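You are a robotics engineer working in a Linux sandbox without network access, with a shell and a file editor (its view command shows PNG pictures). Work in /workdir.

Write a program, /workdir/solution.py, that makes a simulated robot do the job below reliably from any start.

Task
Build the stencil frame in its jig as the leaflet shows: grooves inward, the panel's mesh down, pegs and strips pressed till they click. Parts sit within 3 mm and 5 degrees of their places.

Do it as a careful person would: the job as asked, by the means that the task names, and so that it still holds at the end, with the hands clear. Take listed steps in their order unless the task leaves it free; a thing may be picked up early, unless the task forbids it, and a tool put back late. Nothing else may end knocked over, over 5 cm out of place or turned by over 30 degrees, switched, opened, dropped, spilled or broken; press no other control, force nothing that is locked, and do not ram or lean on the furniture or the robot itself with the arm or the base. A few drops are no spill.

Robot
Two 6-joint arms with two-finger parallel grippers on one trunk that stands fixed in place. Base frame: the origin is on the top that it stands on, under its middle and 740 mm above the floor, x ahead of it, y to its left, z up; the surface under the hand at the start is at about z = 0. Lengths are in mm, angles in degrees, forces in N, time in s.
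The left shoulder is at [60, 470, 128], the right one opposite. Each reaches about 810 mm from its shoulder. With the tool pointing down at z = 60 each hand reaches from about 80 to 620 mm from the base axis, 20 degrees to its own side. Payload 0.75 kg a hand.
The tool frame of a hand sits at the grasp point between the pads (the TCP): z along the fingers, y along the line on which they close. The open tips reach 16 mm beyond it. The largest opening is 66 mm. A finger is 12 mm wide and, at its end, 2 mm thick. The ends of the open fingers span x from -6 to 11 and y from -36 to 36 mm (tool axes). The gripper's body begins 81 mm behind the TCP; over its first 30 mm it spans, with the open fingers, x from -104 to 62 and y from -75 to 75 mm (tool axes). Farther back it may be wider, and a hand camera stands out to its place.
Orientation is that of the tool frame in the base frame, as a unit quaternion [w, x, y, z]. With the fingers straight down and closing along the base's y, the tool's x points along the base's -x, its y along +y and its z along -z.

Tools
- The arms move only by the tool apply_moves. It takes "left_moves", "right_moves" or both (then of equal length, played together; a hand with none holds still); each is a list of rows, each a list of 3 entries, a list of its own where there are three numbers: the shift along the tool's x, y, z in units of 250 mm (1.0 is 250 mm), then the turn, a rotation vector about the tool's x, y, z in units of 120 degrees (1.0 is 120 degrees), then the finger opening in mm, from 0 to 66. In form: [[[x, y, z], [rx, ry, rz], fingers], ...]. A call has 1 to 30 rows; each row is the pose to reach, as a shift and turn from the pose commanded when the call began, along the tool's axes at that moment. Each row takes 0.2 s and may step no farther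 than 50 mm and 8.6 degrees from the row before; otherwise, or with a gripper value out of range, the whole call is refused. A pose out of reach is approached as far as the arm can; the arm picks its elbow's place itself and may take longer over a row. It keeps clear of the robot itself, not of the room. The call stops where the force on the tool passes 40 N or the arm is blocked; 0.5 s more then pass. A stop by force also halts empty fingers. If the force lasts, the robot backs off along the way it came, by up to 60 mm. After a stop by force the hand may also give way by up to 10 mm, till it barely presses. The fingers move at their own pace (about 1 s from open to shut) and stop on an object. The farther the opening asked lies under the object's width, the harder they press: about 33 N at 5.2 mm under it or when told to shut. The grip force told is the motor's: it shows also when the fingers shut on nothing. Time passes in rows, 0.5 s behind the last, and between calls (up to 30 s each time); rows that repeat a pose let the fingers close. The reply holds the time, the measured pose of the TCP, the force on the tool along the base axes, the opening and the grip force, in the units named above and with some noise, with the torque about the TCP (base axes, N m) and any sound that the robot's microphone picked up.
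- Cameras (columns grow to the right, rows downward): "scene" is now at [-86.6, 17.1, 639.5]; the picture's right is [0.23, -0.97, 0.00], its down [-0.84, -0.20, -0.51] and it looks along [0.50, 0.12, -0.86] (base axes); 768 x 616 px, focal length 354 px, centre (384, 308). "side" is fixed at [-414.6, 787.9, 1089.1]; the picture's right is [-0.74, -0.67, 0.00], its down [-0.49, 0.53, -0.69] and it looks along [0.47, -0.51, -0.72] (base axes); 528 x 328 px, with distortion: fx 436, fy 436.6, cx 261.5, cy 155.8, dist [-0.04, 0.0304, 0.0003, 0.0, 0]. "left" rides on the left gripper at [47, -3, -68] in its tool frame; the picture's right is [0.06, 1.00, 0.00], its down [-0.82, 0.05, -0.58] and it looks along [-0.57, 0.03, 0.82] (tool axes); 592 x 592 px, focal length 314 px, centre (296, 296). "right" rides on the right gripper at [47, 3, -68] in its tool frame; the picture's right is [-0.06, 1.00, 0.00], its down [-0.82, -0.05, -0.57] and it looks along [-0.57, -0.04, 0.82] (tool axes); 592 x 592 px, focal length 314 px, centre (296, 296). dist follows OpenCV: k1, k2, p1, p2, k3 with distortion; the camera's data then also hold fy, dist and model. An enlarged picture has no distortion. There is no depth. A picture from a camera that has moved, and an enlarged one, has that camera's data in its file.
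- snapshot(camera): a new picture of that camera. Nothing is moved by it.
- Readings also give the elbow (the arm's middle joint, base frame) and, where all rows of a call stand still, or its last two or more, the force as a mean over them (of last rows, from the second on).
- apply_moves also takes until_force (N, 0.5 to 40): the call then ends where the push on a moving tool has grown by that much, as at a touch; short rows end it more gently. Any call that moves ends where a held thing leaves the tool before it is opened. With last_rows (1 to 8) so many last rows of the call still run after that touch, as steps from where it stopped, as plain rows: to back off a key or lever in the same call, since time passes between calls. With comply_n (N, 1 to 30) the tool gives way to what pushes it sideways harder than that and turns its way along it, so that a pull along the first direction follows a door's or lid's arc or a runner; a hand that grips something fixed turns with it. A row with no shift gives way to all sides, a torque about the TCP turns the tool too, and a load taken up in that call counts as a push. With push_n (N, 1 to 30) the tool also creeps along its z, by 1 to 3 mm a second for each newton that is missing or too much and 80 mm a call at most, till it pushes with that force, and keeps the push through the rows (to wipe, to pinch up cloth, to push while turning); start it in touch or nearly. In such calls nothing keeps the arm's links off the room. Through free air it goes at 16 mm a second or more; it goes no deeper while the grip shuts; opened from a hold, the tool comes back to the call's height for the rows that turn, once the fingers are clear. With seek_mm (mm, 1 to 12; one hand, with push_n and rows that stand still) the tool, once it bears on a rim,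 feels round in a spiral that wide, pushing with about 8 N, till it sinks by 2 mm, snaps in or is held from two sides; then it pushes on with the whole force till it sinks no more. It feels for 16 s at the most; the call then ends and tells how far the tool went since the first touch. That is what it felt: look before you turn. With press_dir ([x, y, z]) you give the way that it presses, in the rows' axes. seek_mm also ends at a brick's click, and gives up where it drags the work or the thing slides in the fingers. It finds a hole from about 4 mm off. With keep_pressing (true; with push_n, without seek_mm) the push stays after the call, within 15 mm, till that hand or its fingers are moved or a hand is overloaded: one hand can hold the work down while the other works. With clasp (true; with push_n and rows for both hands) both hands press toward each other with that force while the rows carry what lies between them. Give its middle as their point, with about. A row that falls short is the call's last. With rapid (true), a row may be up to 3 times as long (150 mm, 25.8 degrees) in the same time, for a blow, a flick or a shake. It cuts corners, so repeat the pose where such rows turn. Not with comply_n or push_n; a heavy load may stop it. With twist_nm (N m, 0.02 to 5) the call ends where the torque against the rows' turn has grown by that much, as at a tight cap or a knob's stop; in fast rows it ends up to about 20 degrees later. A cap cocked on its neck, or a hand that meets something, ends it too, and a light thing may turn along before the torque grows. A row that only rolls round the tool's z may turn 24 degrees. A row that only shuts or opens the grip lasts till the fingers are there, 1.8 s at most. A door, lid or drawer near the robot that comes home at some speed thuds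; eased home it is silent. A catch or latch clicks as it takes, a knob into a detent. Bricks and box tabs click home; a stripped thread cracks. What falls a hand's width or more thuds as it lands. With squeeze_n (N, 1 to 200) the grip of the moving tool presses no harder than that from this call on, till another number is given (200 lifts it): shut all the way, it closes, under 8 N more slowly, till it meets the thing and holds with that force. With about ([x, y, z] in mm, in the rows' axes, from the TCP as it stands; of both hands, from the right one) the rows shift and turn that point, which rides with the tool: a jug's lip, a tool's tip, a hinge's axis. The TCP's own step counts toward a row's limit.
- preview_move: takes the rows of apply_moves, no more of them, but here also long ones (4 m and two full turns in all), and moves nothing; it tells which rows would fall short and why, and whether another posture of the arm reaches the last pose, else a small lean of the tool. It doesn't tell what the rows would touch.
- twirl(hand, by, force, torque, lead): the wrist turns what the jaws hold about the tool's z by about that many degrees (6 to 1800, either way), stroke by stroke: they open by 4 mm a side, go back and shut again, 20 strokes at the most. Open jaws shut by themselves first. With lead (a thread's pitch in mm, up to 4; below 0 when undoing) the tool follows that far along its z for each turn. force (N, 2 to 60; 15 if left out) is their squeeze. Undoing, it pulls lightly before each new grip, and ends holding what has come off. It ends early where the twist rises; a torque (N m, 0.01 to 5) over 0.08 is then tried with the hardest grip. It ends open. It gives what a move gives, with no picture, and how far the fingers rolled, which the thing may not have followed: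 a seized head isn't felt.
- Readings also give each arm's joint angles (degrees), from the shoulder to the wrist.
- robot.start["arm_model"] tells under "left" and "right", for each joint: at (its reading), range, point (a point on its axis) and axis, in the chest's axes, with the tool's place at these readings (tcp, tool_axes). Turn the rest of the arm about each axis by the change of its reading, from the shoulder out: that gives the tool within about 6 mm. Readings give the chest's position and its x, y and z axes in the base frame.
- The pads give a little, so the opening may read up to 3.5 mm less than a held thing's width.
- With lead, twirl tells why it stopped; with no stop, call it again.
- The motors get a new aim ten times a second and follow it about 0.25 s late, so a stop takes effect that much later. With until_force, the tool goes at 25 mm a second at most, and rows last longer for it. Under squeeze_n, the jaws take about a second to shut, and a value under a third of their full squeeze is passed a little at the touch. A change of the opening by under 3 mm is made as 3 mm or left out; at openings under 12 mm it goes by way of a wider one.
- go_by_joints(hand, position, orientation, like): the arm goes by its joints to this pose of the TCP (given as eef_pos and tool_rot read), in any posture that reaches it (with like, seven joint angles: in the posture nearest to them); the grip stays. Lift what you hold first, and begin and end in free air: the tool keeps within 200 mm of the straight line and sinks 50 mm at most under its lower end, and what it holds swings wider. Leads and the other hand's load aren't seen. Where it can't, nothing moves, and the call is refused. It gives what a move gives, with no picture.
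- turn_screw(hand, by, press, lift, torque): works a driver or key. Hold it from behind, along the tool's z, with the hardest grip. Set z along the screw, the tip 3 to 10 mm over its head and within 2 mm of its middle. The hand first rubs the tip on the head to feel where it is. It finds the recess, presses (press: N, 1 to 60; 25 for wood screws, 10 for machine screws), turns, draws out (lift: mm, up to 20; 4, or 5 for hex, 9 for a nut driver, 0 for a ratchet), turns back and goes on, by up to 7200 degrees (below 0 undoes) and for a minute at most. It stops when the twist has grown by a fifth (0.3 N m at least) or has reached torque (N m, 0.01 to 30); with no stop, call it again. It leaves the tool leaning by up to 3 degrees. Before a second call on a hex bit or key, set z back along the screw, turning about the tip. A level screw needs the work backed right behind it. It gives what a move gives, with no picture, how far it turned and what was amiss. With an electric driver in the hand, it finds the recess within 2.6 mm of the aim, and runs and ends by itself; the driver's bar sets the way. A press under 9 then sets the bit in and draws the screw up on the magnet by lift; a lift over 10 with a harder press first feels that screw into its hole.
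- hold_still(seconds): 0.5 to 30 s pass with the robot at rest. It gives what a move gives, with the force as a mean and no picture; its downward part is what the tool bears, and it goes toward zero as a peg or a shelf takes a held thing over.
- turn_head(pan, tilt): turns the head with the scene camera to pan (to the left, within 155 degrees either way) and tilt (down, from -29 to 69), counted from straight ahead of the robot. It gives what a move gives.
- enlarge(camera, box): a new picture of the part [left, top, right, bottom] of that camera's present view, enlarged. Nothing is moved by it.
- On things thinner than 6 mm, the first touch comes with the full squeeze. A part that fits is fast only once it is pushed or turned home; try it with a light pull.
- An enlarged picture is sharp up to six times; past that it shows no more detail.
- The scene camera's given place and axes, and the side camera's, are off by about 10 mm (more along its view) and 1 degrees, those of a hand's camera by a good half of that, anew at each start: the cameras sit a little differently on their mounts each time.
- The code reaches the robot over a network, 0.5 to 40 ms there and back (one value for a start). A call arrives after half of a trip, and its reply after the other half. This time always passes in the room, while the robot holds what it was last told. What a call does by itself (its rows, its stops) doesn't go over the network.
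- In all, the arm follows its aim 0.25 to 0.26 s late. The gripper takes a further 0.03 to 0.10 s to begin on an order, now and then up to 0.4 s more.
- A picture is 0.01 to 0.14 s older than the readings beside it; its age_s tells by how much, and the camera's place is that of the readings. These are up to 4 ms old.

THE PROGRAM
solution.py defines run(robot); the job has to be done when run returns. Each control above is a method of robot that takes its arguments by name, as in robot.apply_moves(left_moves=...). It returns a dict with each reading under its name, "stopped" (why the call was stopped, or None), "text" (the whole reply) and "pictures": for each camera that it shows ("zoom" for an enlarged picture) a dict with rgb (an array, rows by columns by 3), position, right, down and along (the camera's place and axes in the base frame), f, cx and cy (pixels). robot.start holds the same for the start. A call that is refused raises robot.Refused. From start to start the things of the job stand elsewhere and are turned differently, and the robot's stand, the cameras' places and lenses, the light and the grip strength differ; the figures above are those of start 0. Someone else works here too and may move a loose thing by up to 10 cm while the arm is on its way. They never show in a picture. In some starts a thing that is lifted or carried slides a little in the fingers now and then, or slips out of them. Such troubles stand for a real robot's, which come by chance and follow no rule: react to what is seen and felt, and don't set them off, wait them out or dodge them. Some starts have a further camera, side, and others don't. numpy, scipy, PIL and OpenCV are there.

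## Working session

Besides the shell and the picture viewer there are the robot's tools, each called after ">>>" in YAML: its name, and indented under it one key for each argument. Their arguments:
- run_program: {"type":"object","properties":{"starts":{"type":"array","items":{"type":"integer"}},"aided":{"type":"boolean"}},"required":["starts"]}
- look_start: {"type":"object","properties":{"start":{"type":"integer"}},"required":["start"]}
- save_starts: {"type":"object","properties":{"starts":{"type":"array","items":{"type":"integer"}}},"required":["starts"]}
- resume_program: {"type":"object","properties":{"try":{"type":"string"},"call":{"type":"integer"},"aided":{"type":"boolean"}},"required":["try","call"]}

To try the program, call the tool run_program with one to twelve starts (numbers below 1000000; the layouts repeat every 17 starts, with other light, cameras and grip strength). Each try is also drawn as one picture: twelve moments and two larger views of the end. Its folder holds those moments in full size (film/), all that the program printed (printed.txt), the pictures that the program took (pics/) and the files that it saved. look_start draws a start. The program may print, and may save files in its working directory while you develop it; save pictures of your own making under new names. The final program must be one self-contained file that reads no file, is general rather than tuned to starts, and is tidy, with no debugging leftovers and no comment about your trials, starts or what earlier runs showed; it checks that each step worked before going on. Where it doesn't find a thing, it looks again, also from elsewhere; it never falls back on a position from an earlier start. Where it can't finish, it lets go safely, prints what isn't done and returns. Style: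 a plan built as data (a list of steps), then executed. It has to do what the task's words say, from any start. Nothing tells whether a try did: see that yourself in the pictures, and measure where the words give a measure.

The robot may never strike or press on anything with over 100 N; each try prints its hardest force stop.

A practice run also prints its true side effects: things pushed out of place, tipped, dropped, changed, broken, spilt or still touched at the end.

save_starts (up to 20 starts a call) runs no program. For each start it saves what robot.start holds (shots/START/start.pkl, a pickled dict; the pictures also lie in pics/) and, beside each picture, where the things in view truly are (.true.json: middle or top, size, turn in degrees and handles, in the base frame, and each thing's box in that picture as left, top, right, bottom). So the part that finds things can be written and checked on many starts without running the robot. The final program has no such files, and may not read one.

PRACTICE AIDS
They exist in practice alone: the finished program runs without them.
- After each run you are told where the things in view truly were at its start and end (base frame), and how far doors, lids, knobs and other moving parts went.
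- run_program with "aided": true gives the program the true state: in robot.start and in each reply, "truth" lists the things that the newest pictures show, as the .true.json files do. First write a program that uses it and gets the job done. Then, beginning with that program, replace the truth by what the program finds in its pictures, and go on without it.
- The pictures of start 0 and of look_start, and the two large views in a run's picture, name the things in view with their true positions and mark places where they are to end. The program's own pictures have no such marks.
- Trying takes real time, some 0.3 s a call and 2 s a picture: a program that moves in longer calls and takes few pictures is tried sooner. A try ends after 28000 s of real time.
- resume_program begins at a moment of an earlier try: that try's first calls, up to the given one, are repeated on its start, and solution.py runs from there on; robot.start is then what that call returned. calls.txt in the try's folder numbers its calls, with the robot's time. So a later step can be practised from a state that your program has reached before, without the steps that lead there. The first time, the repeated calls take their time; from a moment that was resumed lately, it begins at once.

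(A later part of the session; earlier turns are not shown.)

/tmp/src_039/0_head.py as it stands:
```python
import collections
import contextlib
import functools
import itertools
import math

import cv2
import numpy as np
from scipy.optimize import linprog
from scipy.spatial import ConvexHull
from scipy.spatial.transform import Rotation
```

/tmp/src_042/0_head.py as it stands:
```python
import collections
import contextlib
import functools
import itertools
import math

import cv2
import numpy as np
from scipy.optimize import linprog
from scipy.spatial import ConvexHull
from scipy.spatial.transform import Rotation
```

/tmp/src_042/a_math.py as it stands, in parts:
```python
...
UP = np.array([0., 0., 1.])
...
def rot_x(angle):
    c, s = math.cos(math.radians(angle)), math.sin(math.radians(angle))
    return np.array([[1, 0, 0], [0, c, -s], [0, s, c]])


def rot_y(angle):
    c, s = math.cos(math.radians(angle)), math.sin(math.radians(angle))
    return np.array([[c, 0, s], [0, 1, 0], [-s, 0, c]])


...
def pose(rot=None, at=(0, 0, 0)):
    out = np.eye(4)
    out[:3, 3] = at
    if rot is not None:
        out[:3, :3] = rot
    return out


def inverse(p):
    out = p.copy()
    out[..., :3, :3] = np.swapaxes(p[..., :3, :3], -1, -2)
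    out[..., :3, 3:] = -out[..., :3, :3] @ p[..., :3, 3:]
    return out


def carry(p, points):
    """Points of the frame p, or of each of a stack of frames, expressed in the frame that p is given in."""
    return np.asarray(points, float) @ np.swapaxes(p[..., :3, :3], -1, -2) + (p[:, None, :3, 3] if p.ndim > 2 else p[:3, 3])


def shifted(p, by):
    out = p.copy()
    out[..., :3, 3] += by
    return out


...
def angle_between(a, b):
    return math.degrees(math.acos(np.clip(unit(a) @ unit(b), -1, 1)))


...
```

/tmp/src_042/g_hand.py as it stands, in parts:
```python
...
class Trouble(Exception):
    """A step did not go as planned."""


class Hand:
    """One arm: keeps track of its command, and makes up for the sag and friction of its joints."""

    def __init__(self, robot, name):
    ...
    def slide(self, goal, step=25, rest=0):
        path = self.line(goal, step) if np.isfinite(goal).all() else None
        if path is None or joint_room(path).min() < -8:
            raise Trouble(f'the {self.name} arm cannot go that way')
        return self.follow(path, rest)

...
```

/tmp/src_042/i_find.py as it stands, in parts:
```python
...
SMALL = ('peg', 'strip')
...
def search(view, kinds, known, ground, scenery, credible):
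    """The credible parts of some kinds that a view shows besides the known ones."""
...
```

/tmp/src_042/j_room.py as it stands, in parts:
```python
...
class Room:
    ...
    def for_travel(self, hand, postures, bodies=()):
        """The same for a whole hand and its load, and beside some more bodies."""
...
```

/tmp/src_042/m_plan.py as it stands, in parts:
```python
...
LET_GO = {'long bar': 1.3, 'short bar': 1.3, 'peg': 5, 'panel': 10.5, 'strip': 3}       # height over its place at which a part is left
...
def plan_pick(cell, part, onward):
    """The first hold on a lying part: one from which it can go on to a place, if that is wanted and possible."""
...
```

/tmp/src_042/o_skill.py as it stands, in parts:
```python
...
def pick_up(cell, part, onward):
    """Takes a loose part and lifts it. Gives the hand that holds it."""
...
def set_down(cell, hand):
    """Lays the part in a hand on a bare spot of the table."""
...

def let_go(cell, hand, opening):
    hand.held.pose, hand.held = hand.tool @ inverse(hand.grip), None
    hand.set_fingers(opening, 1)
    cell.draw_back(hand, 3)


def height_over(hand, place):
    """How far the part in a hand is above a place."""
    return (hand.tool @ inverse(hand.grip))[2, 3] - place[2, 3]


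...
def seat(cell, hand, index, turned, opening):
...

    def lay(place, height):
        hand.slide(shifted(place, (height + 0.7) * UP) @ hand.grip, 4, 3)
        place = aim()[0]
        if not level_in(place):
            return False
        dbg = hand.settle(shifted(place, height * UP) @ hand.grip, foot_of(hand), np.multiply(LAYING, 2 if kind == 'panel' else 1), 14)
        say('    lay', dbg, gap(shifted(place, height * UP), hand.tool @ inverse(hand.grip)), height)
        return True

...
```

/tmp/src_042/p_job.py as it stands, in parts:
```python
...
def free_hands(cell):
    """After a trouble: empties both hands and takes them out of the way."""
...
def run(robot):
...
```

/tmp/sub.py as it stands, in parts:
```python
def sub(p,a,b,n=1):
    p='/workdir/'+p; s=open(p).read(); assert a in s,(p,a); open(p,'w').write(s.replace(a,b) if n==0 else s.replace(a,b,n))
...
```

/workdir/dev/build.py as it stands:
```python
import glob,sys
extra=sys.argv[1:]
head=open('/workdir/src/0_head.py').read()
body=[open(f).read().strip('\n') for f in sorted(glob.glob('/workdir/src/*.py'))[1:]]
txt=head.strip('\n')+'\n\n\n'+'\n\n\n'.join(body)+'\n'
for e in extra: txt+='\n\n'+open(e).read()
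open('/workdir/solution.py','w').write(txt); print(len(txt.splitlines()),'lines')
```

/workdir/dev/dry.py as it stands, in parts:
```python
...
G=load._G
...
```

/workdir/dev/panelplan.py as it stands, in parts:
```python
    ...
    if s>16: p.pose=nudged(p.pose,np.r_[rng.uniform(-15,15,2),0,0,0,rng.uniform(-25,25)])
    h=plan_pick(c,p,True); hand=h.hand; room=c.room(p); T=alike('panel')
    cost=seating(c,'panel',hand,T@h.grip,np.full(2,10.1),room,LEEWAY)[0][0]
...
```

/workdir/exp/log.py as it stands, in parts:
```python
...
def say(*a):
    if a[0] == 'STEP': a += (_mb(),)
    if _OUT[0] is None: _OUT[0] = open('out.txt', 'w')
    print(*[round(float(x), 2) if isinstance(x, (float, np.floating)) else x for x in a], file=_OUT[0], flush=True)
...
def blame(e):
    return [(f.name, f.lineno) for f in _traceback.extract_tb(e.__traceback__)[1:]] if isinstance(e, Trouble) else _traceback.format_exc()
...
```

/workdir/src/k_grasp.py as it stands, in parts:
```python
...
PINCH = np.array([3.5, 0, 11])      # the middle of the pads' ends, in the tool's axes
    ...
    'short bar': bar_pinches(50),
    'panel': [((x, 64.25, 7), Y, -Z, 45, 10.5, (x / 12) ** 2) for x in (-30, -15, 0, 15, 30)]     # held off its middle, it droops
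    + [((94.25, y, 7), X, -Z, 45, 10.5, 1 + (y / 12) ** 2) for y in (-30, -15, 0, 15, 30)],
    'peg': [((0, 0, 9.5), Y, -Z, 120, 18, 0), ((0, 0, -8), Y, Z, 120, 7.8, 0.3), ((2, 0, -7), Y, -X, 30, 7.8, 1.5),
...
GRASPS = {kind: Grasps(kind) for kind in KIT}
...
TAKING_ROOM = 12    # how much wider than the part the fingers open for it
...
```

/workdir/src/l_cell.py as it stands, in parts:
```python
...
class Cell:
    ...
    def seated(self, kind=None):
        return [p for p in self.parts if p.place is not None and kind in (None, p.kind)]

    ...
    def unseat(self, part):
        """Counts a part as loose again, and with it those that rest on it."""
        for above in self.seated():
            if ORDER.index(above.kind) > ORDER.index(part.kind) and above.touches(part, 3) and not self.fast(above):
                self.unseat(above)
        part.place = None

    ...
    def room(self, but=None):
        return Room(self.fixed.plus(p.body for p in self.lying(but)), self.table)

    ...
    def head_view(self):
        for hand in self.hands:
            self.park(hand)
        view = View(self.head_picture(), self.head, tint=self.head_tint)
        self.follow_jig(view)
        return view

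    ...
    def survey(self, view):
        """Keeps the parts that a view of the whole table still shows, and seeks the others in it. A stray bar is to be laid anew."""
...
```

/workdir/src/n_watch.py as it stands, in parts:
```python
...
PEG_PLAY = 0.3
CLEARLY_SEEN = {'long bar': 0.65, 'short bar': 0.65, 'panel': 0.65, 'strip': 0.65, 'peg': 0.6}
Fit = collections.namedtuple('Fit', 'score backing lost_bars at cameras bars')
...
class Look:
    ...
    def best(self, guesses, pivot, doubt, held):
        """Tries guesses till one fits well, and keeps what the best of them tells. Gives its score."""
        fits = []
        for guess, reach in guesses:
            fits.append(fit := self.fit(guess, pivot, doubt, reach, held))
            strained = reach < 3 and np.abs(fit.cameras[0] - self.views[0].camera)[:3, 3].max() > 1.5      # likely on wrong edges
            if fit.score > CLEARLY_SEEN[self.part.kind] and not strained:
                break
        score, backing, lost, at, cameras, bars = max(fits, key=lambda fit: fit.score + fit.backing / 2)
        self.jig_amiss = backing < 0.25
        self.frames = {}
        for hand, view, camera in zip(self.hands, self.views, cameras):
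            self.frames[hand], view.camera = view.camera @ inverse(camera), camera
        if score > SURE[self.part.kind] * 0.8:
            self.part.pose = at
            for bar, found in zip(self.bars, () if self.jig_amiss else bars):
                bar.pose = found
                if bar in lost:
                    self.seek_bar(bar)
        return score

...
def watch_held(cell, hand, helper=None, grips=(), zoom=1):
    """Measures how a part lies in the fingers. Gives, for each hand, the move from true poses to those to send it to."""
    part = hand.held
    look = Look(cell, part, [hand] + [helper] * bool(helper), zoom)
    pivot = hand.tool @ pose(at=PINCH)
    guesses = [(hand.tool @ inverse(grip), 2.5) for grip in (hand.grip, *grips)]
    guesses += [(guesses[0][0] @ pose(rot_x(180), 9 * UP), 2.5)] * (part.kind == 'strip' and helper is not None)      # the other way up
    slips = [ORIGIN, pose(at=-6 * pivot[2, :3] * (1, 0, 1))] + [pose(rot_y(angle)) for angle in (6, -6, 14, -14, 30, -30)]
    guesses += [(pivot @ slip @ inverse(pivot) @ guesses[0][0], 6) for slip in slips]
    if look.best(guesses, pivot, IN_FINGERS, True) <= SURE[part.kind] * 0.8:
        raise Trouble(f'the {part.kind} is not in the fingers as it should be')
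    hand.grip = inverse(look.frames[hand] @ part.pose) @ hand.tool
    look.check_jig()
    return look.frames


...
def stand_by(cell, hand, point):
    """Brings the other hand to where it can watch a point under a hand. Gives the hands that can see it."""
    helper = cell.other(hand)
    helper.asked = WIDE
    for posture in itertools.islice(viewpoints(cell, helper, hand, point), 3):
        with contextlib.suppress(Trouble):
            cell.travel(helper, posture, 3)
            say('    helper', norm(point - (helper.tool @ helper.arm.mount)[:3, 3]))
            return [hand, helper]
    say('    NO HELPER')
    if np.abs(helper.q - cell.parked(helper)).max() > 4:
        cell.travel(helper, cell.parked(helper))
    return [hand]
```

```bash
cd /workdir; sed -n '/STEP seat panel/,/STEP seat strip 1/p' runs/043_start219/out.txt | grep -v "there \|bars \[\]" | cut -c1-190 | head -90
```

```text
STEP seat panel 1 420 730.3 499
  pick panel [-348.85  116.68   18.91] tilt 0.05 cost 5.44 [('left', 10.5, 24.5, 15)]
    lying panel [-0.71  0.17  0.09  0.66 -0.43  0.01] 0.98 #42@423
    reach 0.68 [-0.59  0.35  0.17  0.45 -0.45 -0.19]
    close 10.5 10.2 27.8
    fit [-0.08 -0.   -0.26  3.53  0.92  1.29] [(104, 0.99)] cam 0.0 rest 0 0.0 #43@431
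  plan left 3.93 -4.07 0 [('left', 10.2, 14)]
    helper 193.58
    fit [-0.14 -0.04  0.3   0.33 -0.02  0.04] [(105, 0.9), (220, 0.84)] cam 0.34 rest 477 0.88 #44@438
    hover 0.84 [ 0.27 -0.22  0.18 -0.07 -0.41 -0.29]
    enter -4.77 [-0.49  0.2  10.73 -0.21 -0.22  0.03] [-0.47  0.17]
    fit [ 0.01 -0.   -0.13  0.58  0.18  0.19] [(105, 0.89), (220, 0.82)] cam 0.31 rest 509 0.89 #45@448
    level 5.95
    fit [ 0.01  0.01  0.1   0.02 -0.06  0.01] [(105, 0.87), (220, 0.82)] cam 0.46 rest 520 0.89 #46@451
    hover 1.04 [-0.34 -0.24 -0.06 -0.16 -0.28 -0.36]
    enter -1.16 [ 0.27  1.   14.34  0.2  -0.55 -0.34] [0.35 1.06]
    fit [ 0.11 -0.06 -0.12  0.54  0.94  0.27] [(105, 0.88), (220, 0.81)] cam 0.39 rest 545 0.86 #47@463
    hover 1.04 [-0.62 -0.04 -1.15 -0.53 -0.12  0.1 ]
    enter 0.76 [ 0.51  0.22 16.26 -0.4  -0.58  0.07] [0.59 0.16]
    fit [-1.53  0.19  1.42  0.22  1.66 -0.08] [(109, 0.56), (220, 0.29)] cam 0.49 rest 505 0.79 #48@470
    fit [-0.26 -0.03  0.78  6.39  0.4   1.38] [(125, 0.91), (220, 0.82)] cam 0.24 rest 532 0.88 #49@470
    hover 1.25 [ 0.64 -0.38 -1.03 -0.05 -0.29 -0.16]
    enter 0.61 [-0.31 -0.62 16.11 -0.16 -0.27 -0.14] [-0.28 -0.63]
    fit [-1.71 -0.1   0.18  0.44  0.14  0.03] [(131, 0.39), (220, 0.25)] cam 0.39 rest 497 0.88 #50@478
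    fit [-0.12  0.01  0.71  6.09  0.39  1.15] [(158, 0.92), (220, 0.8)] cam 0.42 rest 491 0.88 #51@478
    hover 0.5 [ 0.27  0.06 -0.26 -0.45 -0.27  0.16]
    enter 0.5 [ 0.34 -0.07 16.   -0.45 -0.44  0.13] [ 0.41 -0.14]
    fit [ 1.33 -0.15  0.63 -0.54  0.25 -0.11] [(157, 0.31), (220, 0.22)] cam 0.22 rest 510 0.86 #52@485
    fit [-3.14  0.13  3.21  0.32  3.11 -0.19] [(170, 0.41), (220, 0.18)] cam 0.36 rest 519 0.88 #53@485
    fit [ 1.24  0.48 -0.12  1.6  -1.32  0.39] [(186, 0.44), (220, 0.31)] cam 0.26 rest 482 0.88 #54@485
    fit [-4.    0.09  3.24 -1.48  1.71 -0.8 ] [(162, 0.37), (220, 0.21)] cam 0.35 rest 512 0.89 #55@485
    fit [ 3.3   0.    3.   -0.47 -1.32  0.5 ] [(162, 0.49), (220, 0.21)] cam 0.23 rest 520 0.86 #56@485
    fit [ 2.89 -0.3  -1.02  0.18 -2.4  -0.89] [(186, 0.33), (220, 0.2)] cam 0.37 rest 542 0.74 #57@485
    fit [ 0.16 -0.19  0.49 -1.91 -0.46  0.31] [(144, 0.47), (220, 0.09)] cam 0.71 rest 648 0.64 #58@485
    fit [ 3.11 -0.43 -2.26 -0.95 -6.84 -1.71] [(177, 0.32), (220, 0.14)] cam 0.18 rest 539 0.7 #59@485
    fit [ 3.54 -0.35 -1.64  0.61  0.07  3.53] [(188, 0.3), (220, 0.12)] cam 0.53 rest 708 0.58 #60@485
    hover 1.19 [-0.67 -0.25  0.23 -0.16 -0.2   0.24]
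    enter -2.17 [ 0.17  0.31 13.33 -0.24 -0.34  0.37] [0.21 0.27]
    fit [-0.4  -0.05  0.7  -0.56 -0.58 -0.31] [(186, 0.39), (220, 0.22)] cam 0.51 rest 529 0.89 #61@492
    fit [-0.76  0.15  0.87  1.19  0.92  0.04] [(196, 0.41), (220, 0.25)] cam 0.8 rest 542 0.9 #62@492
    fit [-0.43  0.43 -4.01  1.63  0.63  0.2 ] [(199, 0.39), (220, 0.29)] cam 0.74 rest 545 0.9 #63@492
    fit [-6.36 -0.03  1.27 -0.89  1.62 -0.87] [(186, 0.36), (220, 0.21)] cam 0.64 rest 515 0.9 #64@492
    fit [ 3.54 -0.14 -0.07  0.01 -0.79  0.41] [(187, 0.44), (220, 0.24)] cam 0.54 rest 545 0.88 #65@492
    fit [ 5.98 -0.21 -1.22  0.6  -4.93 -0.81] [(211, 0.28), (220, 0.19)] cam 0.54 rest 579 0.75 #66@492
    fit [ 1.41 -0.28  1.32 -2.17 -0.44 -0.  ] [(162, 0.51), (220, 0.1)] cam 1.01 rest 711 0.6 #67@492
    fit [ 1.82 -0.18 -0.4  -0.04 -3.4  -2.25] [(182, 0.3), (220, 0.1)] cam 0.55 rest 564 0.68 #68@492
    fit [ 0.29 -0.1   0.2  -0.78  1.15  1.89] [(192, 0.28), (220, 0.11)] cam 0.7 rest 783 0.53 #69@492
    hover 0.69 [ 0.4  -0.08  1.12  0.62 -0.07  0.08]
    enter -5.21 [-0.01 -0.32 10.29  0.33  0.27  0.12] [-0.04 -0.26]
    fit [ 1.29  0.02 -1.44  1.13 -0.41  0.32] [(199, 0.45), (220, 0.35)] cam 0.27 rest 470 0.9 #70@498
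    fit [ 1.43  0.29 -5.63  4.72 -0.35  1.1 ] [(206, 0.92), (220, 0.79)] cam 0.36 rest 503 0.89 #71@498
    level 6.18
    fit [-1.56  0.14  1.7   0.89  1.46  0.11] [(214, 0.36), (220, 0.42)] cam 1.25 rest 555 0.91 #72@501
    fit [-0.11  0.16  0.25  3.88 -0.02  0.84] [(220, 0.93), (220, 0.83)] cam 0.63 rest 540 0.91 #73@501
    hover 0.62 [ 0.35 -0.05  1.12 -0.31 -0.25  0.07]
    enter 0.01 [ 1.51  0.75 15.51  0.07 -0.3   0.3 ] [1.56 0.77]
    fit [-1.85 -0.15 -0.46  0.54  0.37 -0.03] [(220, 0.27), (220, 0.22)] cam 0.69 rest 475 0.77 #74@515
    fit [-2.66  0.33  5.85 -0.1   0.68 -0.09] [(220, 0.35), (220, 0.28)] cam 0.61 rest 431 0.87 #75@515
    fit [ 0.5   0.36  0.1   0.82 -0.37  0.19] [(220, 0.35), (220, 0.26)] cam 0.96 rest 445 0.88 #76@515
    fit [-6.76 -0.18  1.66 -2.74  3.36 -1.  ] [(220, 0.31), (220, 0.26)] cam 0.83 rest 460 0.82 #77@515
    fit [ 2.76  0.02  3.99 -0.75 -0.28  0.31] [(220, 0.32), (220, 0.26)] cam 1.24 rest 515 0.8 #78@515
    fit [ 1.03 -0.4  -0.35 -1.73 -2.13 -0.93] [(220, 0.3), (220, 0.17)] cam 1.32 rest 519 0.68 #79@515
    fit [-3.46 -0.39 -0.83 -2.2   3.08 -0.07] [(172, 0.46), (220, 0.12)] cam 1.34 rest 765 0.54 #80@515
    fit [ 4.17  0.77 -3.16  0.54 -2.72  0.13] [(220, 0.31), (220, 0.09)] cam 0.49 rest 544 0.59 #81@515
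    fit [-1.19 -0.37 -2.79 -0.51  2.13  2.15] [(174, 0.25), (220, 0.12)] cam 1.21 rest 826 0.47 #82@515
TROUBLE seat panel 1 the panel is not in the fingers as it should be 515 [('fit_part', 2733), ('bring', 2710), ('seat', 2645), ('aim', 2627), ('watch_held', 2336)]
    fit [ 1.43 -0.36 -1.28 -0.24 -0.58  0.04] [(220, 0.26)] cam 0.87 rest 115 0.9 #83@518
    fit [-2.42 -0.17  2.06 -1.75 -1.52 -0.17] [(213, 0.32)] cam 0.86 rest 116 0.9 #84@518
    fit [-1.3  -0.1  -4.39  0.45 -0.3   0.2 ] [(220, 0.32)] cam 0.86 rest 116 0.9 #85@518
    fit [ 0.36 -0.69 -4.55 -1.34 -2.91 -0.42] [(211, 0.33)] cam 0.93 rest 107 0.91 #86@518
    fit [ 4.96 -0.61 -3.66 -0.39 -3.79  0.75] [(200, 0.45)] cam 1.24 rest 142 0.89 #87@518
    fit [ 6.48 -0.13  3.65 -2.   -6.5  -0.64] [(220, 0.29)] cam 0.97 rest 121 0.84 #88@518
    fit [-3.06 -0.15  2.08 -2.01  3.16  0.06] [(176, 0.48)] cam 1.28 rest 290 0.5 #89@518
    fit [-8.32  0.4  -0.49  0.1   4.37 -1.54] [(220, 0.26)] cam 0.96 rest 133 0.72 #90@518
    fit [-0.6   0.43  1.31 -0.3   1.47  1.4 ] [(173, 0.21)] cam 1.3 rest 325 0.4 #91@518
  set down panel [-283.49  -26.77   20.5 ] [ 0. -0.  1.]
  STOP 519 stopped in row 6 (left hand): the held thing left the tool; the commanded pose is now the measu
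TROUBLE seat panel 1 the panel has slipped in the fingers 519 [('free_hands', 2836), ('set_down', 2556), ('travel', 1851), ('follow', 886), ('send', 875)]
    slid 1 0.85 [ 0.9   0.66 -0.28]
    slid 1 0.89 [ 0.24  0.14 -0.01]
  survey 8 [('strip', [234, -75, 20], 0.93), ('strip', [200, 7, 19], 0.92), ('strip', [437, 4, 17], 0.75), ('strip', [474, -120, 8], 0.72), ('strip', [337, 207, 9], 0.68), ('strip', [354, 0,
STEP seat panel 1 531 877.4 630
  pick panel [-2.83 -0.05 40.7 ] tilt 4.53 cost inf []
    lying panel [-0.07 -0.03 -0.6  -0.81 -0.31  0.17] 0.96 #92@534
    reach 0.58 [-0.16 -0.27 -0.58  0.16 -0.83  0.43]
    close 10.5 10.0 27.5
    fit [-0.82  0.12 -0.05  4.38 -0.01 -0.13] [(143, 0.89)] cam 0.14 rest 41 0.84 #93@544
  plan right 3.48 -4.52 0 [('right', 10.0, 4)]
    helper 210.67
    fit [ 0.03 -0.11 -0.44  0.6   0.51 -0.01] [(144, 0.94), (220, 0.93)] cam 0.37 rest 474 0.82 #94@551
```

```bash
cd /workdir && sed -n '/STEP seat panel 1 531/,/STEP seat strip 1/p' runs/043_start219/out.txt | grep -v "there \|bars \[\]" | cut -c1-170 | awk '/^    fit/{n++; if(n>2) next} !/^    fit/{n=0} {print}' | head -70; grep -n "panel" src/c_parts.py; sed -n '/^def make_panel/,/^$/p;/^def make_bar/,/^def /p' src/c_parts.py; sed -n '/^def make_fingers/,/^$/p' src/*.py
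```

```text
STEP seat panel 1 531 877.4 630
  pick panel [-2.83 -0.05 40.7 ] tilt 4.53 cost inf []
    lying panel [-0.07 -0.03 -0.6  -0.81 -0.31  0.17] 0.96 #92@534
    reach 0.58 [-0.16 -0.27 -0.58  0.16 -0.83  0.43]
    close 10.5 10.0 27.5
    fit [-0.82  0.12 -0.05  4.38 -0.01 -0.13] [(143, 0.89)] cam 0.14 rest 41 0.84 #93@544
  plan right 3.48 -4.52 0 [('right', 10.0, 4)]
    helper 210.67
    fit [ 0.03 -0.11 -0.44  0.6   0.51 -0.01] [(144, 0.94), (220, 0.93)] cam 0.37 rest 474 0.82 #94@551
    hover 0.58 [ 0.08 -0.21 -1.04  0.03 -0.26 -0.08]
    enter -3.28 [-1.05 -1.   12.22 -0.36 -0.15 -0.2 ] [-1.03 -1.04]
    fit [ 0.07 -0.03 -0.14 -0.16  3.95  0.11] [(146, 0.98), (220, 0.94)] cam 0.44 rest 583 0.83 #95@559
    level 5.6
    fit [-0.68  0.01  0.9   0.69  0.32 -0.02] [(151, 0.48), (220, 0.38)] cam 0.88 rest 487 0.79 #96@562
    fit [ 0.05 -0.17  0.44  4.27  0.14 -0.39] [(158, 0.95), (220, 0.91)] cam 0.58 rest 549 0.81 #97@562
    hover 1.26 [-0.36 -0.66  0.74 -0.25  0.03  0.26]
    enter 0.08 [ 0.5   1.37 15.58  0.07 -0.18 -0.09] [0.52 1.41]
    fit [-0.8   0.04  0.9   0.56  0.5  -0.38] [(157, 0.35), (220, 0.28)] cam 0.65 rest 537 0.85 #98@571
    fit [ 0.07 -0.16  0.75  6.16  0.38 -0.83] [(177, 0.86), (220, 0.88)] cam 0.53 rest 580 0.86 #99@571
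    hover 1.0 [ 0.57 -0.2  -1.65  0.13 -0.49 -0.05]
    enter -0.24 [ 0.19  0.88 15.26  0.55 -0.35 -0.08] [0.24 0.99]
    fit [-1.79  0.08  0.21 -0.08  0.71 -0.06] [(176, 0.28), (220, 0.26)] cam 0.69 rest 541 0.8 #100@578
    fit [ 2.97 -0.08  3.37 -0.02 -4.88 -0.  ] [(172, 0.31), (220, 0.32)] cam 0.7 rest 559 0.82 #101@578
    hover 0.61 [ 0.11  0.35 -0.68  0.34 -0.08 -0.14]
    enter 0.86 [-0.4   0.43 16.36  0.55  0.11 -0.1 ] [-0.42  0.54]
    fit [-1.02  0.04  1.17 -0.07  0.5   0.23] [(213, 0.28), (220, 0.28)] cam 0.82 rest 534 0.81 #103@584
    fit [-0.85  0.01  1.12  1.51  0.96  0.  ] [(219, 0.29), (220, 0.28)] cam 0.72 rest 541 0.81 #104@584
    hover 1.05 [-0.09 -0.62 -0.65 -0.15  0.23  0.06]
    enter -0.91 [-0.66 -0.57 14.59 -0.3   0.24 -0.15] [-0.76 -0.6 ]
    fit [-2.23  0.07  0.3  -0.43  0.82 -0.08] [(220, 0.28), (220, 0.23)] cam 0.76 rest 547 0.82 #112@591
    fit [-1.02  0.01  2.66  0.17 -1.11 -0.27] [(220, 0.29), (220, 0.26)] cam 0.12 rest 548 0.82 #113@591
TROUBLE seat panel 1 the panel is not in the fingers as it should be 591 [('fit_part', 2733), ('bring', 2710), ('seat', 2645), ('aim', 2627), ('watch_held', 2336)]
    fit [-1.3   0.12 -0.8  -0.15  0.37 -0.33] [(220, 0.28)] cam 0.33 rest 173 0.87 #121@594
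    fit [-2.98  0.2  -0.98  0.97  0.24 -0.36] [(220, 0.27)] cam 0.34 rest 173 0.87 #122@594
  set down panel [-291.87  -43.31   20.57] [0. 0. 1.]
  STOP 596 stopped in row 9 (right hand): the force on the tool passed its limit at 43 N (the readings are
    slid 2 0.77 [-274.57  -13.69    5.16]
    slid 1 0.89 [ 0.07  0.18 -0.01]
  survey 9 [('strip', [501, -107, 20], 0.93), ('strip', [475, -22, 19], 0.92), ('strip', [711, -46, 17], 0.75), ('strip', [736, -173, 8], 0.72), ('strip', [629, 164, 9], 
STEP seat strip 1 608 994.9 630
23:def make_panel():
80:SHAPES = {'long bar': make_long_bar(), 'short bar': make_short_bar(), 'panel': make_panel(),
85:          'panel': [pose(at=(0, 0, 32.5))],
def make_panel():
    def ring(x, y, z0, z1, **how):
        return [block(-x, x, 59, y, z0, z1, **how), block(-x, x, -y, -59, z0, z1, **how),
                block(89, x, -59, 59, z0, z1, **how), block(-x, -89, -59, 59, z0, z1, **how)]
    metal = ring(99.5, 69.5, 5.5, 10, bevel=0.5) + ring(95, 65, -10, 5.5)
    shape = Shape(metal + [block(-89, 89, -59, 59, -10, -8.4)], step=3, motley=metal)
    printed_dots = [rim(30.26 * i, 0, -8.4, 11.78, 1, 0, count=30) for i in range(-2, 3)]
    shape.edges = np.vstack([shape.edges[shape.edges[:, 2] > 9]] + printed_dots)       # the walls mirror their surroundings
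    return shape

def make_fingers(opening):
    """Both fingers in the tool's axes; only the straight ends have edges that are fitted."""
    sections = [(16, -1.45, 8.45, 0, 2.1), (-24, -15, 16.9, 3.6, 17.4), (-38, -20, 29, 4.5, 23), (-81, -25, 29, 5, 26)]
    solids = []
    for side in (1, -1):
        cuts = [np.array(outline(x0, x1, y0 + opening / 2, y1 + opening / 2, z)) * (1, side, 1)
                for z, x0, x1, y0, y1 in sections]
        solids += [Solid(cuts[i + 1], cuts[i], edged=i == 0) for i in range(3)]
        solids[-3].edges = solids[-3].edges[4:]
    return Shape(solids, colour='black', step=1.0)
```

```bash
cd /workdir && python3 - <<'E'
import glob,re,collections
import numpy as np
L=collections.defaultdict(list); P=[]
for f in sorted(glob.glob('runs/03[0-9]_start*/out.txt')+glob.glob('runs/04*_start*/out.txt')):
    kind='';run=f.split('/')[1]; cur=None
    for l in open(f):
        if l.startswith('  pick '): kind=l.split()[1]; cur=None
        if l.startswith('STEP press'): kind='press'
        if l.startswith('    close') and kind=='panel': cur=[run,int(run.split('start')[1])%17,float(l.split()[3]),None,[]]; P.append(cur)
        m=re.search(r'fit \[(.*?)\] \[\((.*)\)\] cam ([\d.]+) rest (\d+) ([\d.]+) #(\d+)@(\d+)',l)
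        if m:
            own=eval('[('+m[2]+')]'); n=sum(a for a,b in own)
            s=sum(a*b for a,b in own)/max(n,1)
            L[run,kind,m[7]].append(s)
            if cur and s>.65:
                if cur[3] is None: cur[3]=own[0][0]
                cur[4].append(round(float(m[1].split()[3]),1))
for k in ('panel','long','short'):
    a=[(round(max(v),2),r,n) for (r,kk,n),v in L.items() if kk==k]
    print(k,len(a),sorted(x for x in a if x[0]<.62))
for p in P:
    if p[1] in (6,15,16) or p[2]<29 : print(p[:4],p[4][:6])
E
```

```text
panel 494 [(0.18, '042_start203', '1075'), (0.25, '042_start203', '664'), (0.3, '043_start219', '591'), (0.3, '043_start219', '594'), (0.32, '043_start219', '515'), (0.34, '043_start219', '492'), (0.36, '042_start203', '667'), (0.37, '043_start219', '485'), (0.4, '043_start219', '584'), (0.45, '034_start156', '428'), (0.48, '034_start156', '437'), (0.48, '043_start219', '518'), (0.49, '034_start156', '440'), (0.52, '034_start156', '416'), (0.52, '038_start171', '503'), (0.53, '034_start156', '448'), (0.53, '034_start162', '481'), (0.53, '038_start175', '445'), (0.55, '034_start156', '423'), (0.55, '038_start173', '448'), (0.58, '034_start156', '431')]
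long 512 []
short 608 []
['030_start151', 15, 33.7, 137] [5.0, 0.3, -1.6, 0.9, -0.7, 0.2]
['030_start152', 16, 33.1, 193] [-1.4, -0.7, -0.2, -0.0, -0.7, 0.1]
['033_start157', 4, 28.0, 161] [-1.8, -0.8, -0.2, 0.3]
['033_start159', 6, 32.6, 213] [2.8, 0.7, 0.1, 0.0, -0.0]
['034_start157', 4, 28.1, 159] [-1.8, -0.5, -0.2, -0.0]
['034_start159', 6, 33.4, 211] [2.1, 0.3, 0.0, -0.1]
['038_start168', 15, 33.1, 106] [5.0]
['038_start168', 15, 32.7, 128] [-3.3, -0.5, 0.1, -2.0]
['038_start174', 4, 28.7, 155] [-2.3, -0.3, -0.9, 0.1, 0.2]
['038_start176', 6, 33.0, 182] [1.8, 0.2, -0.3, 0.2]
['039_start178', 8, 27.8, 145] [2.5, 0.2, -0.4, -0.9, 1.0, 0.2]
['042_start193', 6, 30.8, 156] [2.1, 0.0, 0.0, 0.0, 0.6, 0.1]
['042_start202', 15, 32.2, 116] [4.6, 0.3, 0.1, 2.0, -1.1]
['042_start203', 16, 33.4, 149] [-2.8, -0.8]
['042_start203', 16, 32.9, 167] [2.2, 0.3, 1.7, 1.4, 0.1, 1.8]
['042_start203', 16, 33.0, 149] [-1.2]
['042_start203', 16, 32.9, 182] [-1.6, -0.0]
['042_start203', 16, 33.0, 151] [-1.2]
['042_start203', 16, 32.7, 119] [4.4, -0.3, 0.0]
['042_start203', 16, 32.7, 152] [-1.3, -0.3, 0.1]
['042_start203', 16, 33.2, 123] [1.2]
['042_start203', 16, 33.8, 172] [-1.7, -0.6, -0.1]
['042_start203', 16, 32.9, 149] [-1.3, -0.2, 0.1]
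['042_start203', 16, 33.0, 158] [1.8, 0.3, 0.1]
['042_start203', 16, 32.1, 122] [-4.6, -0.7, -1.2]
['042_start203', 16, 32.7, 134] [2.8, 1.2, 3.8, 2.1, 4.0]
['043_start203', 16, 33.2, 112] [3.7, 0.4, 0.6, 0.1, -0.3]
['043_start210', 6, 32.8, 75] [-2.5, -0.6, 0.1, -1.7]
['043_start219', 15, 27.8, 104] [3.5, 0.3, 0.6, 0.0, 0.5, 6.4]
['043_start219', 15, 27.5, 143] [4.4, 0.6, -0.2, 4.3, 6.2, 6.6]
['043_start220', 16, 32.8, 156] [3.6, 0.4, -0.3, 0.5]
```

```bash
cd /workdir && export OMP_NUM_THREADS=1 && python3 - <<'E'
import sys; sys.path.insert(0,'dev')
from sub import *
sub('src/k_grasp.py',"""[((x, 64.25, 7), Y, -Z, 45, 10.5, (x / 12) ** 2) for x in (-30, -15, 0, 15, 30)]     # held off its middle, it droops
    + [((94.25, y, 7), X, -Z, 45, 10.5, 1 + (y / 12) ** 2) for y in (-30, -15, 0, 15, 30)],""","""[((x, 64.25, 7), Y, -Z, 45, 10.5, (x / 12) ** 2) for x in (-30, -15, 0, 15, 30)]     # held far from its middle, it droops
    + [((94.25, y, 7), X, -Z, 45, 10.5, 12 + (y / 12) ** 2) for y in (-30, -15, 0, 15, 30)],""")
sub('dev/panelplan.py',"    h=plan_pick(c,p,True)","    G['say']=lambda *a:print('   ',a[-2:])\n    h=plan_pick(c,p,True)")
E
timeout 550 python3 dev/panelplan.py 6 14 15 16 23 32 33 40 49 50 57 66 67 2>&1 | tail -30 | cut -c1-180
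```

```text
    (np.float64(6.629587986984864), [('left', 10.5, 24.5, 15)])
6 6 left [-15.   -64.25   7.  ] 15 [3.5 inf] [ -64.58   51.89   40.71   -6.64   73.9  -153.49] bad 11
    (np.float64(3.122446872954237), [('left', 10.5, 24.5, 0)])
14 14 left [ 0.   64.25  7.  ] 0 [ inf 1.72] [-63.53  44.83  52.46   0.    82.71  26.47] bad 4
    (np.float64(6.628394886164845), [('left', 10.5, 24.5, 15)])
15 15 left [15.   64.25  7.  ] 15 [inf 3.5] [ -64.58   51.89   40.71   -6.64   73.9  -153.49] bad 11
    (np.float64(6.628367762789312), [('left', 10.5, 24.5, 15)])
16 16 left [-15.   -64.25   7.  ] 15 [3.5 inf] [ -64.58   51.89   40.71   -6.64   73.9  -153.49] bad 9
    (np.float64(6.629587986984864), [('left', 10.5, 24.5, 15)])
23 6 left [-15.   -64.25   7.  ] 15 [3.5 inf] [ -64.58   51.89   40.71   -6.64   73.9  -153.49] bad 14
    (np.float64(6.628394886164845), [('left', 10.5, 24.5, 15)])
32 15 left [15.   64.25  7.  ] 15 [inf 3.5] [ -64.58   51.89   40.71   -6.64   73.9  -153.49] bad 15
    (np.float64(6.628367762789312), [('left', 10.5, 24.5, 15)])
33 16 left [-15.   -64.25   7.  ] 15 [3.5 inf] [ -64.58   51.89   40.71   -6.64   73.9  -153.49] bad 7
    (np.float64(6.629587986984864), [('left', 10.5, 24.5, 15)])
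40 6 left [-15.   -64.25   7.  ] 15 [3.5 inf] [ -64.58   51.89   40.71   -6.64   73.9  -153.49] bad 13
    (np.float64(6.628394886164845), [('left', 10.5, 24.5, 15)])
49 15 left [15.   64.25  7.  ] 15 [inf 3.5] [ -64.58   51.89   40.71   -6.64   73.9  -153.49] bad 4
    (np.float64(6.628367762789312), [('left', 10.5, 24.5, 15)])
50 16 left [-15.   -64.25   7.  ] 15 [3.5 inf] [ -64.58   51.89   40.71   -6.64   73.9  -153.49] bad 6
    (np.float64(6.629587986984864), [('left', 10.5, 24.5, 15)])
57 6 left [-15.   -64.25   7.  ] 15 [3.5 inf] [ -64.58   51.89   40.71   -6.64   73.9  -153.49] bad 5
    (np.float64(6.628394886164845), [('left', 10.5, 24.5, 15)])
66 15 left [15.   64.25  7.  ] 15 [inf 3.5] [ -64.58   51.89   40.71   -6.64   73.9  -153.49] bad 9
    (np.float64(6.628367762789312), [('left', 10.5, 24.5, 15)])
67 16 left [-15.   -64.25   7.  ] 15 [3.5 inf] [ -64.58   51.89   40.71   -6.64   73.9  -153.49] bad 9
```

```bash
cd /workdir && export OMP_NUM_THREADS=1 && python3 - <<'E'
import sys; sys.path.insert(0,'dev')
from sub import *
sub('src/k_grasp.py',"""[((x, 64.25, 7), Y, -Z, 45, 10.5, (x / 12) ** 2) for x in (-30, -15, 0, 15, 30)]     # held far from its middle, it droops
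    + [((94.25, y, 7), X, -Z, 45, 10.5, 12 + (y / 12) ** 2) for y in (-30, -15, 0, 15, 30)],""","""[((x, 64.25, z), Y, -Z, 45, 10.5, (x / 12) ** 2 + z - 7) for x in (-30, -15, 0, 15, 30) for z in (7, 8)]
    + [((94.25, y, 7), X, -Z, 45, 10.5, 12 + (y / 12) ** 2) for y in (-15, 0, 15)],      # held far from its middle, it droops""")
E
timeout 550 python3 dev/panelplan.py 0 3 5 6 14 15 16 23 32 33 40 49 50 57 66 67 2>&1 | grep -v float64 | tail -30 | cut -c1-180;  timeout 550 python3 dev/panelplan.py -w 15
```

```text
0 0 left [ 0.   64.25  7.  ] 0 [1.66 1.65] [-58.01  26.02  85.64   0.    68.34  31.99] bad 0
3 3 left [ 0.   64.25  7.  ] 0 [ inf 1.77] [ -60.62   33.06   73.63    0.     73.3  -150.62] bad 0
5 5 left [ 0.   64.25  7.  ] 0 [1.65 1.65] [-38.1   28.16  82.05   0.    69.79  51.9 ] bad 0
6 6 left [ -0.   -64.25   8.  ] 30 [2.87  inf] [ -62.97   43.49   60.58  -17.25   50.02 -144.88] bad 4
14 14 left [ 0.   64.25  7.  ] 0 [ inf 1.72] [-63.53  44.83  52.46   0.    82.71  26.47] bad 4
15 15 left [ 0.   64.25  8.  ] 30 [ inf 2.87] [ -62.97   43.49   60.58  -17.25   50.02 -144.88] bad 2
16 16 left [ -0.   -64.25   8.  ] 30 [2.87  inf] [ -62.97   43.49   60.58  -17.25   50.02 -144.88] bad 1
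23 6 left [ -0.   -64.25   8.  ] 30 [2.87  inf] [ -62.97   43.49   60.58  -17.25   50.02 -144.88] bad 4
32 15 left [ 0.   64.25  8.  ] 30 [ inf 2.87] [ -62.97   43.49   60.58  -17.25   50.02 -144.88] bad 2
33 16 left [ -0.   -64.25   8.  ] 30 [2.87  inf] [ -62.97   43.49   60.58  -17.25   50.02 -144.88] bad 0
40 6 left [ -0.   -64.25   8.  ] 30 [2.87  inf] [ -62.97   43.49   60.58  -17.25   50.02 -144.88] bad 6
49 15 left [ 0.   64.25  8.  ] 30 [ inf 2.87] [ -62.97   43.49   60.58  -17.25   50.02 -144.88] bad 0
50 16 left [ -0.   -64.25   8.  ] 30 [2.87  inf] [ -62.97   43.49   60.58  -17.25   50.02 -144.88] bad 0
57 6 left [ -0.   -64.25   8.  ] 30 [2.87  inf] [ -62.97   43.49   60.58  -17.25   50.02 -144.88] bad 0
66 15 left [ -0.   -64.25   8.  ] 30 [2.87  inf] [ -62.97   43.49   60.58  -17.25   50.02 -144.88] bad 1
67 16 left [ -0.   -64.25   8.  ] 30 [2.87  inf] [ -62.97   43.49   60.58  -17.25   50.02 -144.88] bad 2
    (np.float64(5.938814379564479), [('left', 10.5, 24.5, 30)])
   [[ -62.43   40.34   69.22  -22.85   40.14 -138.36]] -2.321720126319505 27.956705069704512 28.655092711907002
   [[ -62.94   43.69   61.16  -17.96   48.78 -144.36]] -2.5283295392169194 23.624820573403696 26.307022527196608
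15 15 left [ 0.   64.25  8.  ] 30 [ inf 2.87] [ -62.97   43.49   60.58  -17.25   50.02 -144.88] bad 2
```

```bash
cd /workdir && export OMP_NUM_THREADS=1 && python3 - <<'E'
import sys; sys.path.insert(0,'dev')
from sub import *
sub('src/g_hand.py','''    """A step did not go as planned."""
''','''    """A step did not go as planned."""


class LooseGrip(Trouble):
    """A part is no longer safe in the fingers."""
''')
sub('src/n_watch.py',"CLEARLY_SEEN = {","BARELY_SEEN = {'long bar': 0.4, 'short bar': 0.4, 'panel': 0.44, 'strip': 0.24, 'peg': 0.2}\nCLEARLY_SEEN = {")
sub('src/n_watch.py',"SURE[self.part.kind] * 0.8","BARELY_SEEN[self.part.kind]")
sub('src/n_watch.py',"SURE[part.kind] * 0.8","BARELY_SEEN[part.kind]",0)
sub('src/n_watch.py','''[pose(rot_y(angle)) for angle in (6, -6, 14, -14, 30, -30)]
''','''[pose(rot_y(angle)) for angle in (6, -6, 14, -14, 30, -30)]
    slips[1:1] = [pose(rot_x(angle)) for angle in (7, -7, 15, -15) if part.kind == 'panel']      # its rim can roll between the pads
''')
sub('src/n_watch.py','''        raise Trouble(f'the {part.kind} is not in the fingers as it should be')
    hand.grip = inverse(look.frames[hand] @ part.pose) @ hand.tool
''','''        raise LooseGrip(f'the {part.kind} is not in the fingers as it should be')
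    hand.grip = inverse(look.frames[hand] @ part.pose) @ hand.tool
    if part.kind == 'panel' and abs(angle_between(hand.grip[:3, 1], Z) - 90) > 12:
        raise LooseGrip('the panel is rolling out of the fingers')
''')
sub('src/o_skill.py','''def let_go(''','''def get_rid_of(cell, hand):
    """Puts the part in a hand away. A large one that hangs loose is left where it is: on its way it might drag the frame along."""
    try:
        watch_held(cell, hand)
    except Trouble as trouble:
        if isinstance(trouble, LooseGrip) and hand.held.kind not in SMALL:
            spare = cell.room().for_travel(hand, hand.q[None])[0, 0]
            say('  left where it is', spare)
            with contextlib.suppress(Trouble):
                hand.slide(shifted(hand.tool, -max(spare, 0) * UP), 8)
            return let_go(cell, hand, hand.width + TAKING_ROOM)
    return set_down(cell, hand)


def let_go(''')
sub('src/p_job.py','''            with contextlib.suppress(Trouble):
                watch_held(cell, hand)
            set_down(cell, hand)
''','''            get_rid_of(cell, hand)
''')
sub('src/o_skill.py','''    def lay(place, height):
        hand.slide(shifted(place, (height + 0.7) * UP) @ hand.grip, 4, 3)
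''','''    def lay(place, height):
        height = min(height, max(height_over(hand, place) - 0.7, LET_GO[kind]))
        hand.slide(shifted(place, (height + 0.7) * UP) @ hand.grip, 4, 3)
''')
E
grep -n "def angle_between" -A3 src/a_math.py; sed -n '/STEP seat peg 3/,/TROUBLE/p' runs/043_start220/out.txt | cut -c1-200 | head -30; grep -n -B8 -A4 "STOP" runs/043_start220/out.txt | cut -c1-220 | tail -32
```

```text
75:def angle_between(a, b):
76-    return math.degrees(math.acos(np.clip(unit(a) @ unit(b), -1, 1)))
77-
78-
STEP seat peg 3 359 600.8 430
  pick peg [352.37  -2.48  18.24] tilt 91.31 cost 13.58 [('right', 12.0, 26.0, 1), ('left', 18.0, 30.0, 76)]
    lying peg [ 0.45 -0.05  1.02 -0.88 -1.71 -1.62] 0.59 #35@362
    reach 0.56 [-0.01  0.03  0.56 -0.1  -0.12  0.09]
    close 12.0 10.2 32.9
  STOP 366 stopped in row 2 (right hand): the force on the tool passed its limit at 40 N (the readings are
    fit [-0.67  0.06  1.61 -1.15 -0.85  0.04] [(31, 0.82)] cam 0.0 rest 0 0.0 #36@367
  plan right inf 9.02 0 [('right', 10.2, 91), ('left', 18.0, 45)]
  STOP 370 stopped in row 8 (right hand): the held thing left the tool; the commanded pose is now the meas
TROUBLE seat peg 3 the peg has slipped in the fingers 370 [('fit_part', 2733), ('bring', 2708), ('hand_over', 2530), ('travel', 1851), ('follow', 886), ('send', 875)]
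STEP seat peg 3 381 632.7 509
  pick peg [232.64  90.96  18.13] tilt 92.1 cost 10.79 [('right', 7.8, 21.8, 13), ('left', 18.0, 30.0, 55)]
    lying peg [ 0.15  0.39  0.48  0.11  0.63 -0.75] 0.55 #37@384
    reach 0.92 [-0.88 -0.26 -0.84  0.21 -0.24  0.52]
    close 7.8 6.4 33.4
    fit [-1.07  0.22  1.52  0.74 -1.4  -0.54] [(60, 0.91)] cam 0.0 rest 0 0.0 #38@390
  plan right inf 9.0 0 [('right', 6.4, 106), ('left', 18.0, 60)]
    fit [ 0.4   0.1  -0.82 -0.11  1.6   0.07] [(60, 0.97), (54, 0.92)] cam 0.51 rest 0 0.0 #39@400
    reach 0.27 [-0.05  0.02 -0.24 -0.66 -0.12 -0.58]
    close 18.0 16.3 33.0
    fit [-0.53 -0.11  0.04  0.14 -0.17 -0.06] [(54, 0.96), (52, 0.83)] cam 0.52 rest 0 0.0 #40@409
  plan left 4.84 2.84 1 [('left', 16.3, 60)]
    helper 197.53
    fit [ 0.36 -0.28 -0.77 -0.83 -1.12  0.39] [(55, 0.92), (44, 0.81)] cam 0.49 rest 722 0.81 #41@419
    seek bar short bar 1 0.55 0.57 61.41 [ 1.   -1.53 -0.58] [-0.44 -1.22 -1.74]
    bars [1.3]
    hover 0.81 [-0.45  0.2   0.21 -0.04 -0.08 -0.33]
    enter 2.15 [ 1.72  0.51 20.15 -0.07 -0.83 -0.26] [1.95 0.46]
    fit [ 0.09  0.05  0.06  0.08  0.9  -0.01] [(55, 0.95), (46, 0.78)] cam 0.45 rest 783 0.8 #42@424
    seek bar short bar 1 0.21 0.21 25.67 [ 1.71 -1.49 -0.5 ] [-3.07 -1.15 -3.69]
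153-  HEARD 357 snap
154-    push left 9 [-1.28 -0.88  2.83] [-6.9, 9.4, 8.5] True
155-    pressed True -1.17
156-STEP seat peg 3 359 600.8 430
157-  pick peg [352.37  -2.48  18.24] tilt 91.31 cost 13.58 [('right', 12.0, 26.0, 1), ('left', 18.0, 30.0, 76)]
158-    lying peg [ 0.45 -0.05  1.02 -0.88 -1.71 -1.62] 0.59 #35@362
159-    reach 0.56 [-0.01  0.03  0.56 -0.1  -0.12  0.09]
160-    close 12.0 10.2 32.9
161:  STOP 366 stopped in row 2 (right hand): the force on the tool passed its limit at 40 N (the readings are
162-    fit [-0.67  0.06  1.61 -1.15 -0.85  0.04] [(31, 0.82)] cam 0.0 rest 0 0.0 #36@367
163-  plan right inf 9.02 0 [('right', 10.2, 91), ('left', 18.0, 45)]
164:  STOP 370 stopped in row 8 (right hand): the held thing left the tool; the commanded pose is now the meas
165-TROUBLE seat peg 3 the peg has slipped in the fingers 370 [('fit_part', 2733), ('bring', 2708), ('hand_over', 2530), ('travel', 1851), ('follow', 886), ('send', 875)]
166-    slid 1 0.78 [-0.11 -0.2   0.01]
167-    slid 1 0.84 [ 0.07  0.05 -0.01]
168-    there panel None 0.82 [ 0.04 -0.06  0.07  0.   -0.01  0.  ]
```

```bash
cd /workdir && cat exp/resume.py; cat exp/chaos.py; grep -n "STEP seat panel" runs/043_start{219,210,220}/out.txt | head -4; sed -n 418,423p runs/043_start219/calls.txt | cut -c1-150
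```

```text
_survey0 = Cell.survey
def _survey(cell, view):
    if not cell.parts:
        names = {'long frame bar': 'long bar', 'short frame bar': 'short bar', 'stencil panel': 'panel', 'corner peg': 'peg', 'locking strip': 'strip'}
        truth = cell.robot.snapshot(camera='scene')['truth']
        y0 = Y0
        for t in truth:
            kind = names.get(t['name'])
            for i, at in enumerate(PLACES.get(kind, ())):
                if norm(at[:3, 3] - (y0 - t['centre'][1], t['centre'][0] - 370, t['centre'][2])) < 4:
                    p = Part(kind, at); p.place, p.home = i, kind in SMALL; cell.parts.append(p)
    _survey0(cell, view)
Cell.survey = _survey
_plan0 = build_plan
def build_plan(cell):
    plan = _plan0(cell)
    return plan[:[s.name for s in plan].index(UNTIL) + 1]
UNTIL = 'press peg 4 till it clicks'
_CH = np.random.default_rng(); _DOOM = {}; _TRAVEL = [False]; _DROPS = [0]
_ODDS = {'long bar': .15, 'short bar': .15, 'peg': .3, 'panel': .25, 'strip': .22}
_travel0, _follow0 = Cell.travel, Hand.follow
def _travel(cell, hand, goal, rest=0):
    _TRAVEL[0] = True
    try: return _travel0(cell, hand, goal, rest)
    finally: _TRAVEL[0] = False
def _follow(hand, path, rest=0):
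    if hand.held and _TRAVEL[0] and len(path) > 1:
        if hand.held not in _DOOM: _DOOM[hand.held] = _CH.random() < _ODDS[hand.held.kind] and _DROPS[0] < 4
        if _DOOM[hand.held] and _CH.random() < .75:
            _DOOM[hand.held] = False; _DROPS[0] += 1
            _follow0(hand, path[:_CH.integers(1, len(path) + 1)])
            part, hand.held = hand.held, None
            say('CHAOS', part.kind, (hand.tool @ inverse(hand.grip))[:3, 3], hand.robot.n)
            hand.set_fingers(hand.width + 14, 2); hand.set_fingers(0, 0); hand.held = part
            raise Trouble(f'the {part.kind} has slipped in the fingers')
    return _follow0(hand, path, rest)
Cell.travel, Hand.follow = _travel, _follow
runs/043_start219/out.txt:196:STEP seat panel 1 420 730.3 499
runs/043_start219/out.txt:292:STEP seat panel 1 531 877.4 630
runs/043_start210/out.txt:256:STEP seat panel 1 515 880.1 507
runs/043_start220/out.txt:244:STEP seat panel 1 520 907.5 509
418 727.8 s apply_moves
419 729.0 s apply_moves
420 730.3 s apply_moves
421 733.6 s apply_moves
422 737.8 s apply_moves
423 737.8 s snapshot
```

```bash
cd /workdir && cat > exp/panel_loop.py <<'E'
Y0, UNTIL = -120, 'seat panel 1'
_execute0 = execute
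def execute(cell, plan):
    _execute0(cell, plan)
    g = GRASPS['panel']; short = np.abs(carry(g.grips, PINCH[None])[:, 0, 0]) > 90; costs = g.costs.copy()
    for n in range(4):
        say('ROUND', n, cell.robot.n)
        part = cell.seated('panel')[0]; cell.unseat(part); g.costs = costs
        try:
            set_down(cell, pick_up(cell, part, False))
        except Trouble as t:
            say('TROUBLE', t, blame(t)); free_hands(cell)
        cell.survey(cell.head_view())
        g.costs = costs - 20 * short
        _execute0(cell, plan)
E
python3 dev/build.py exp/resume.py exp/panel_loop.py exp/log.py
```

```text
3006 lines
```

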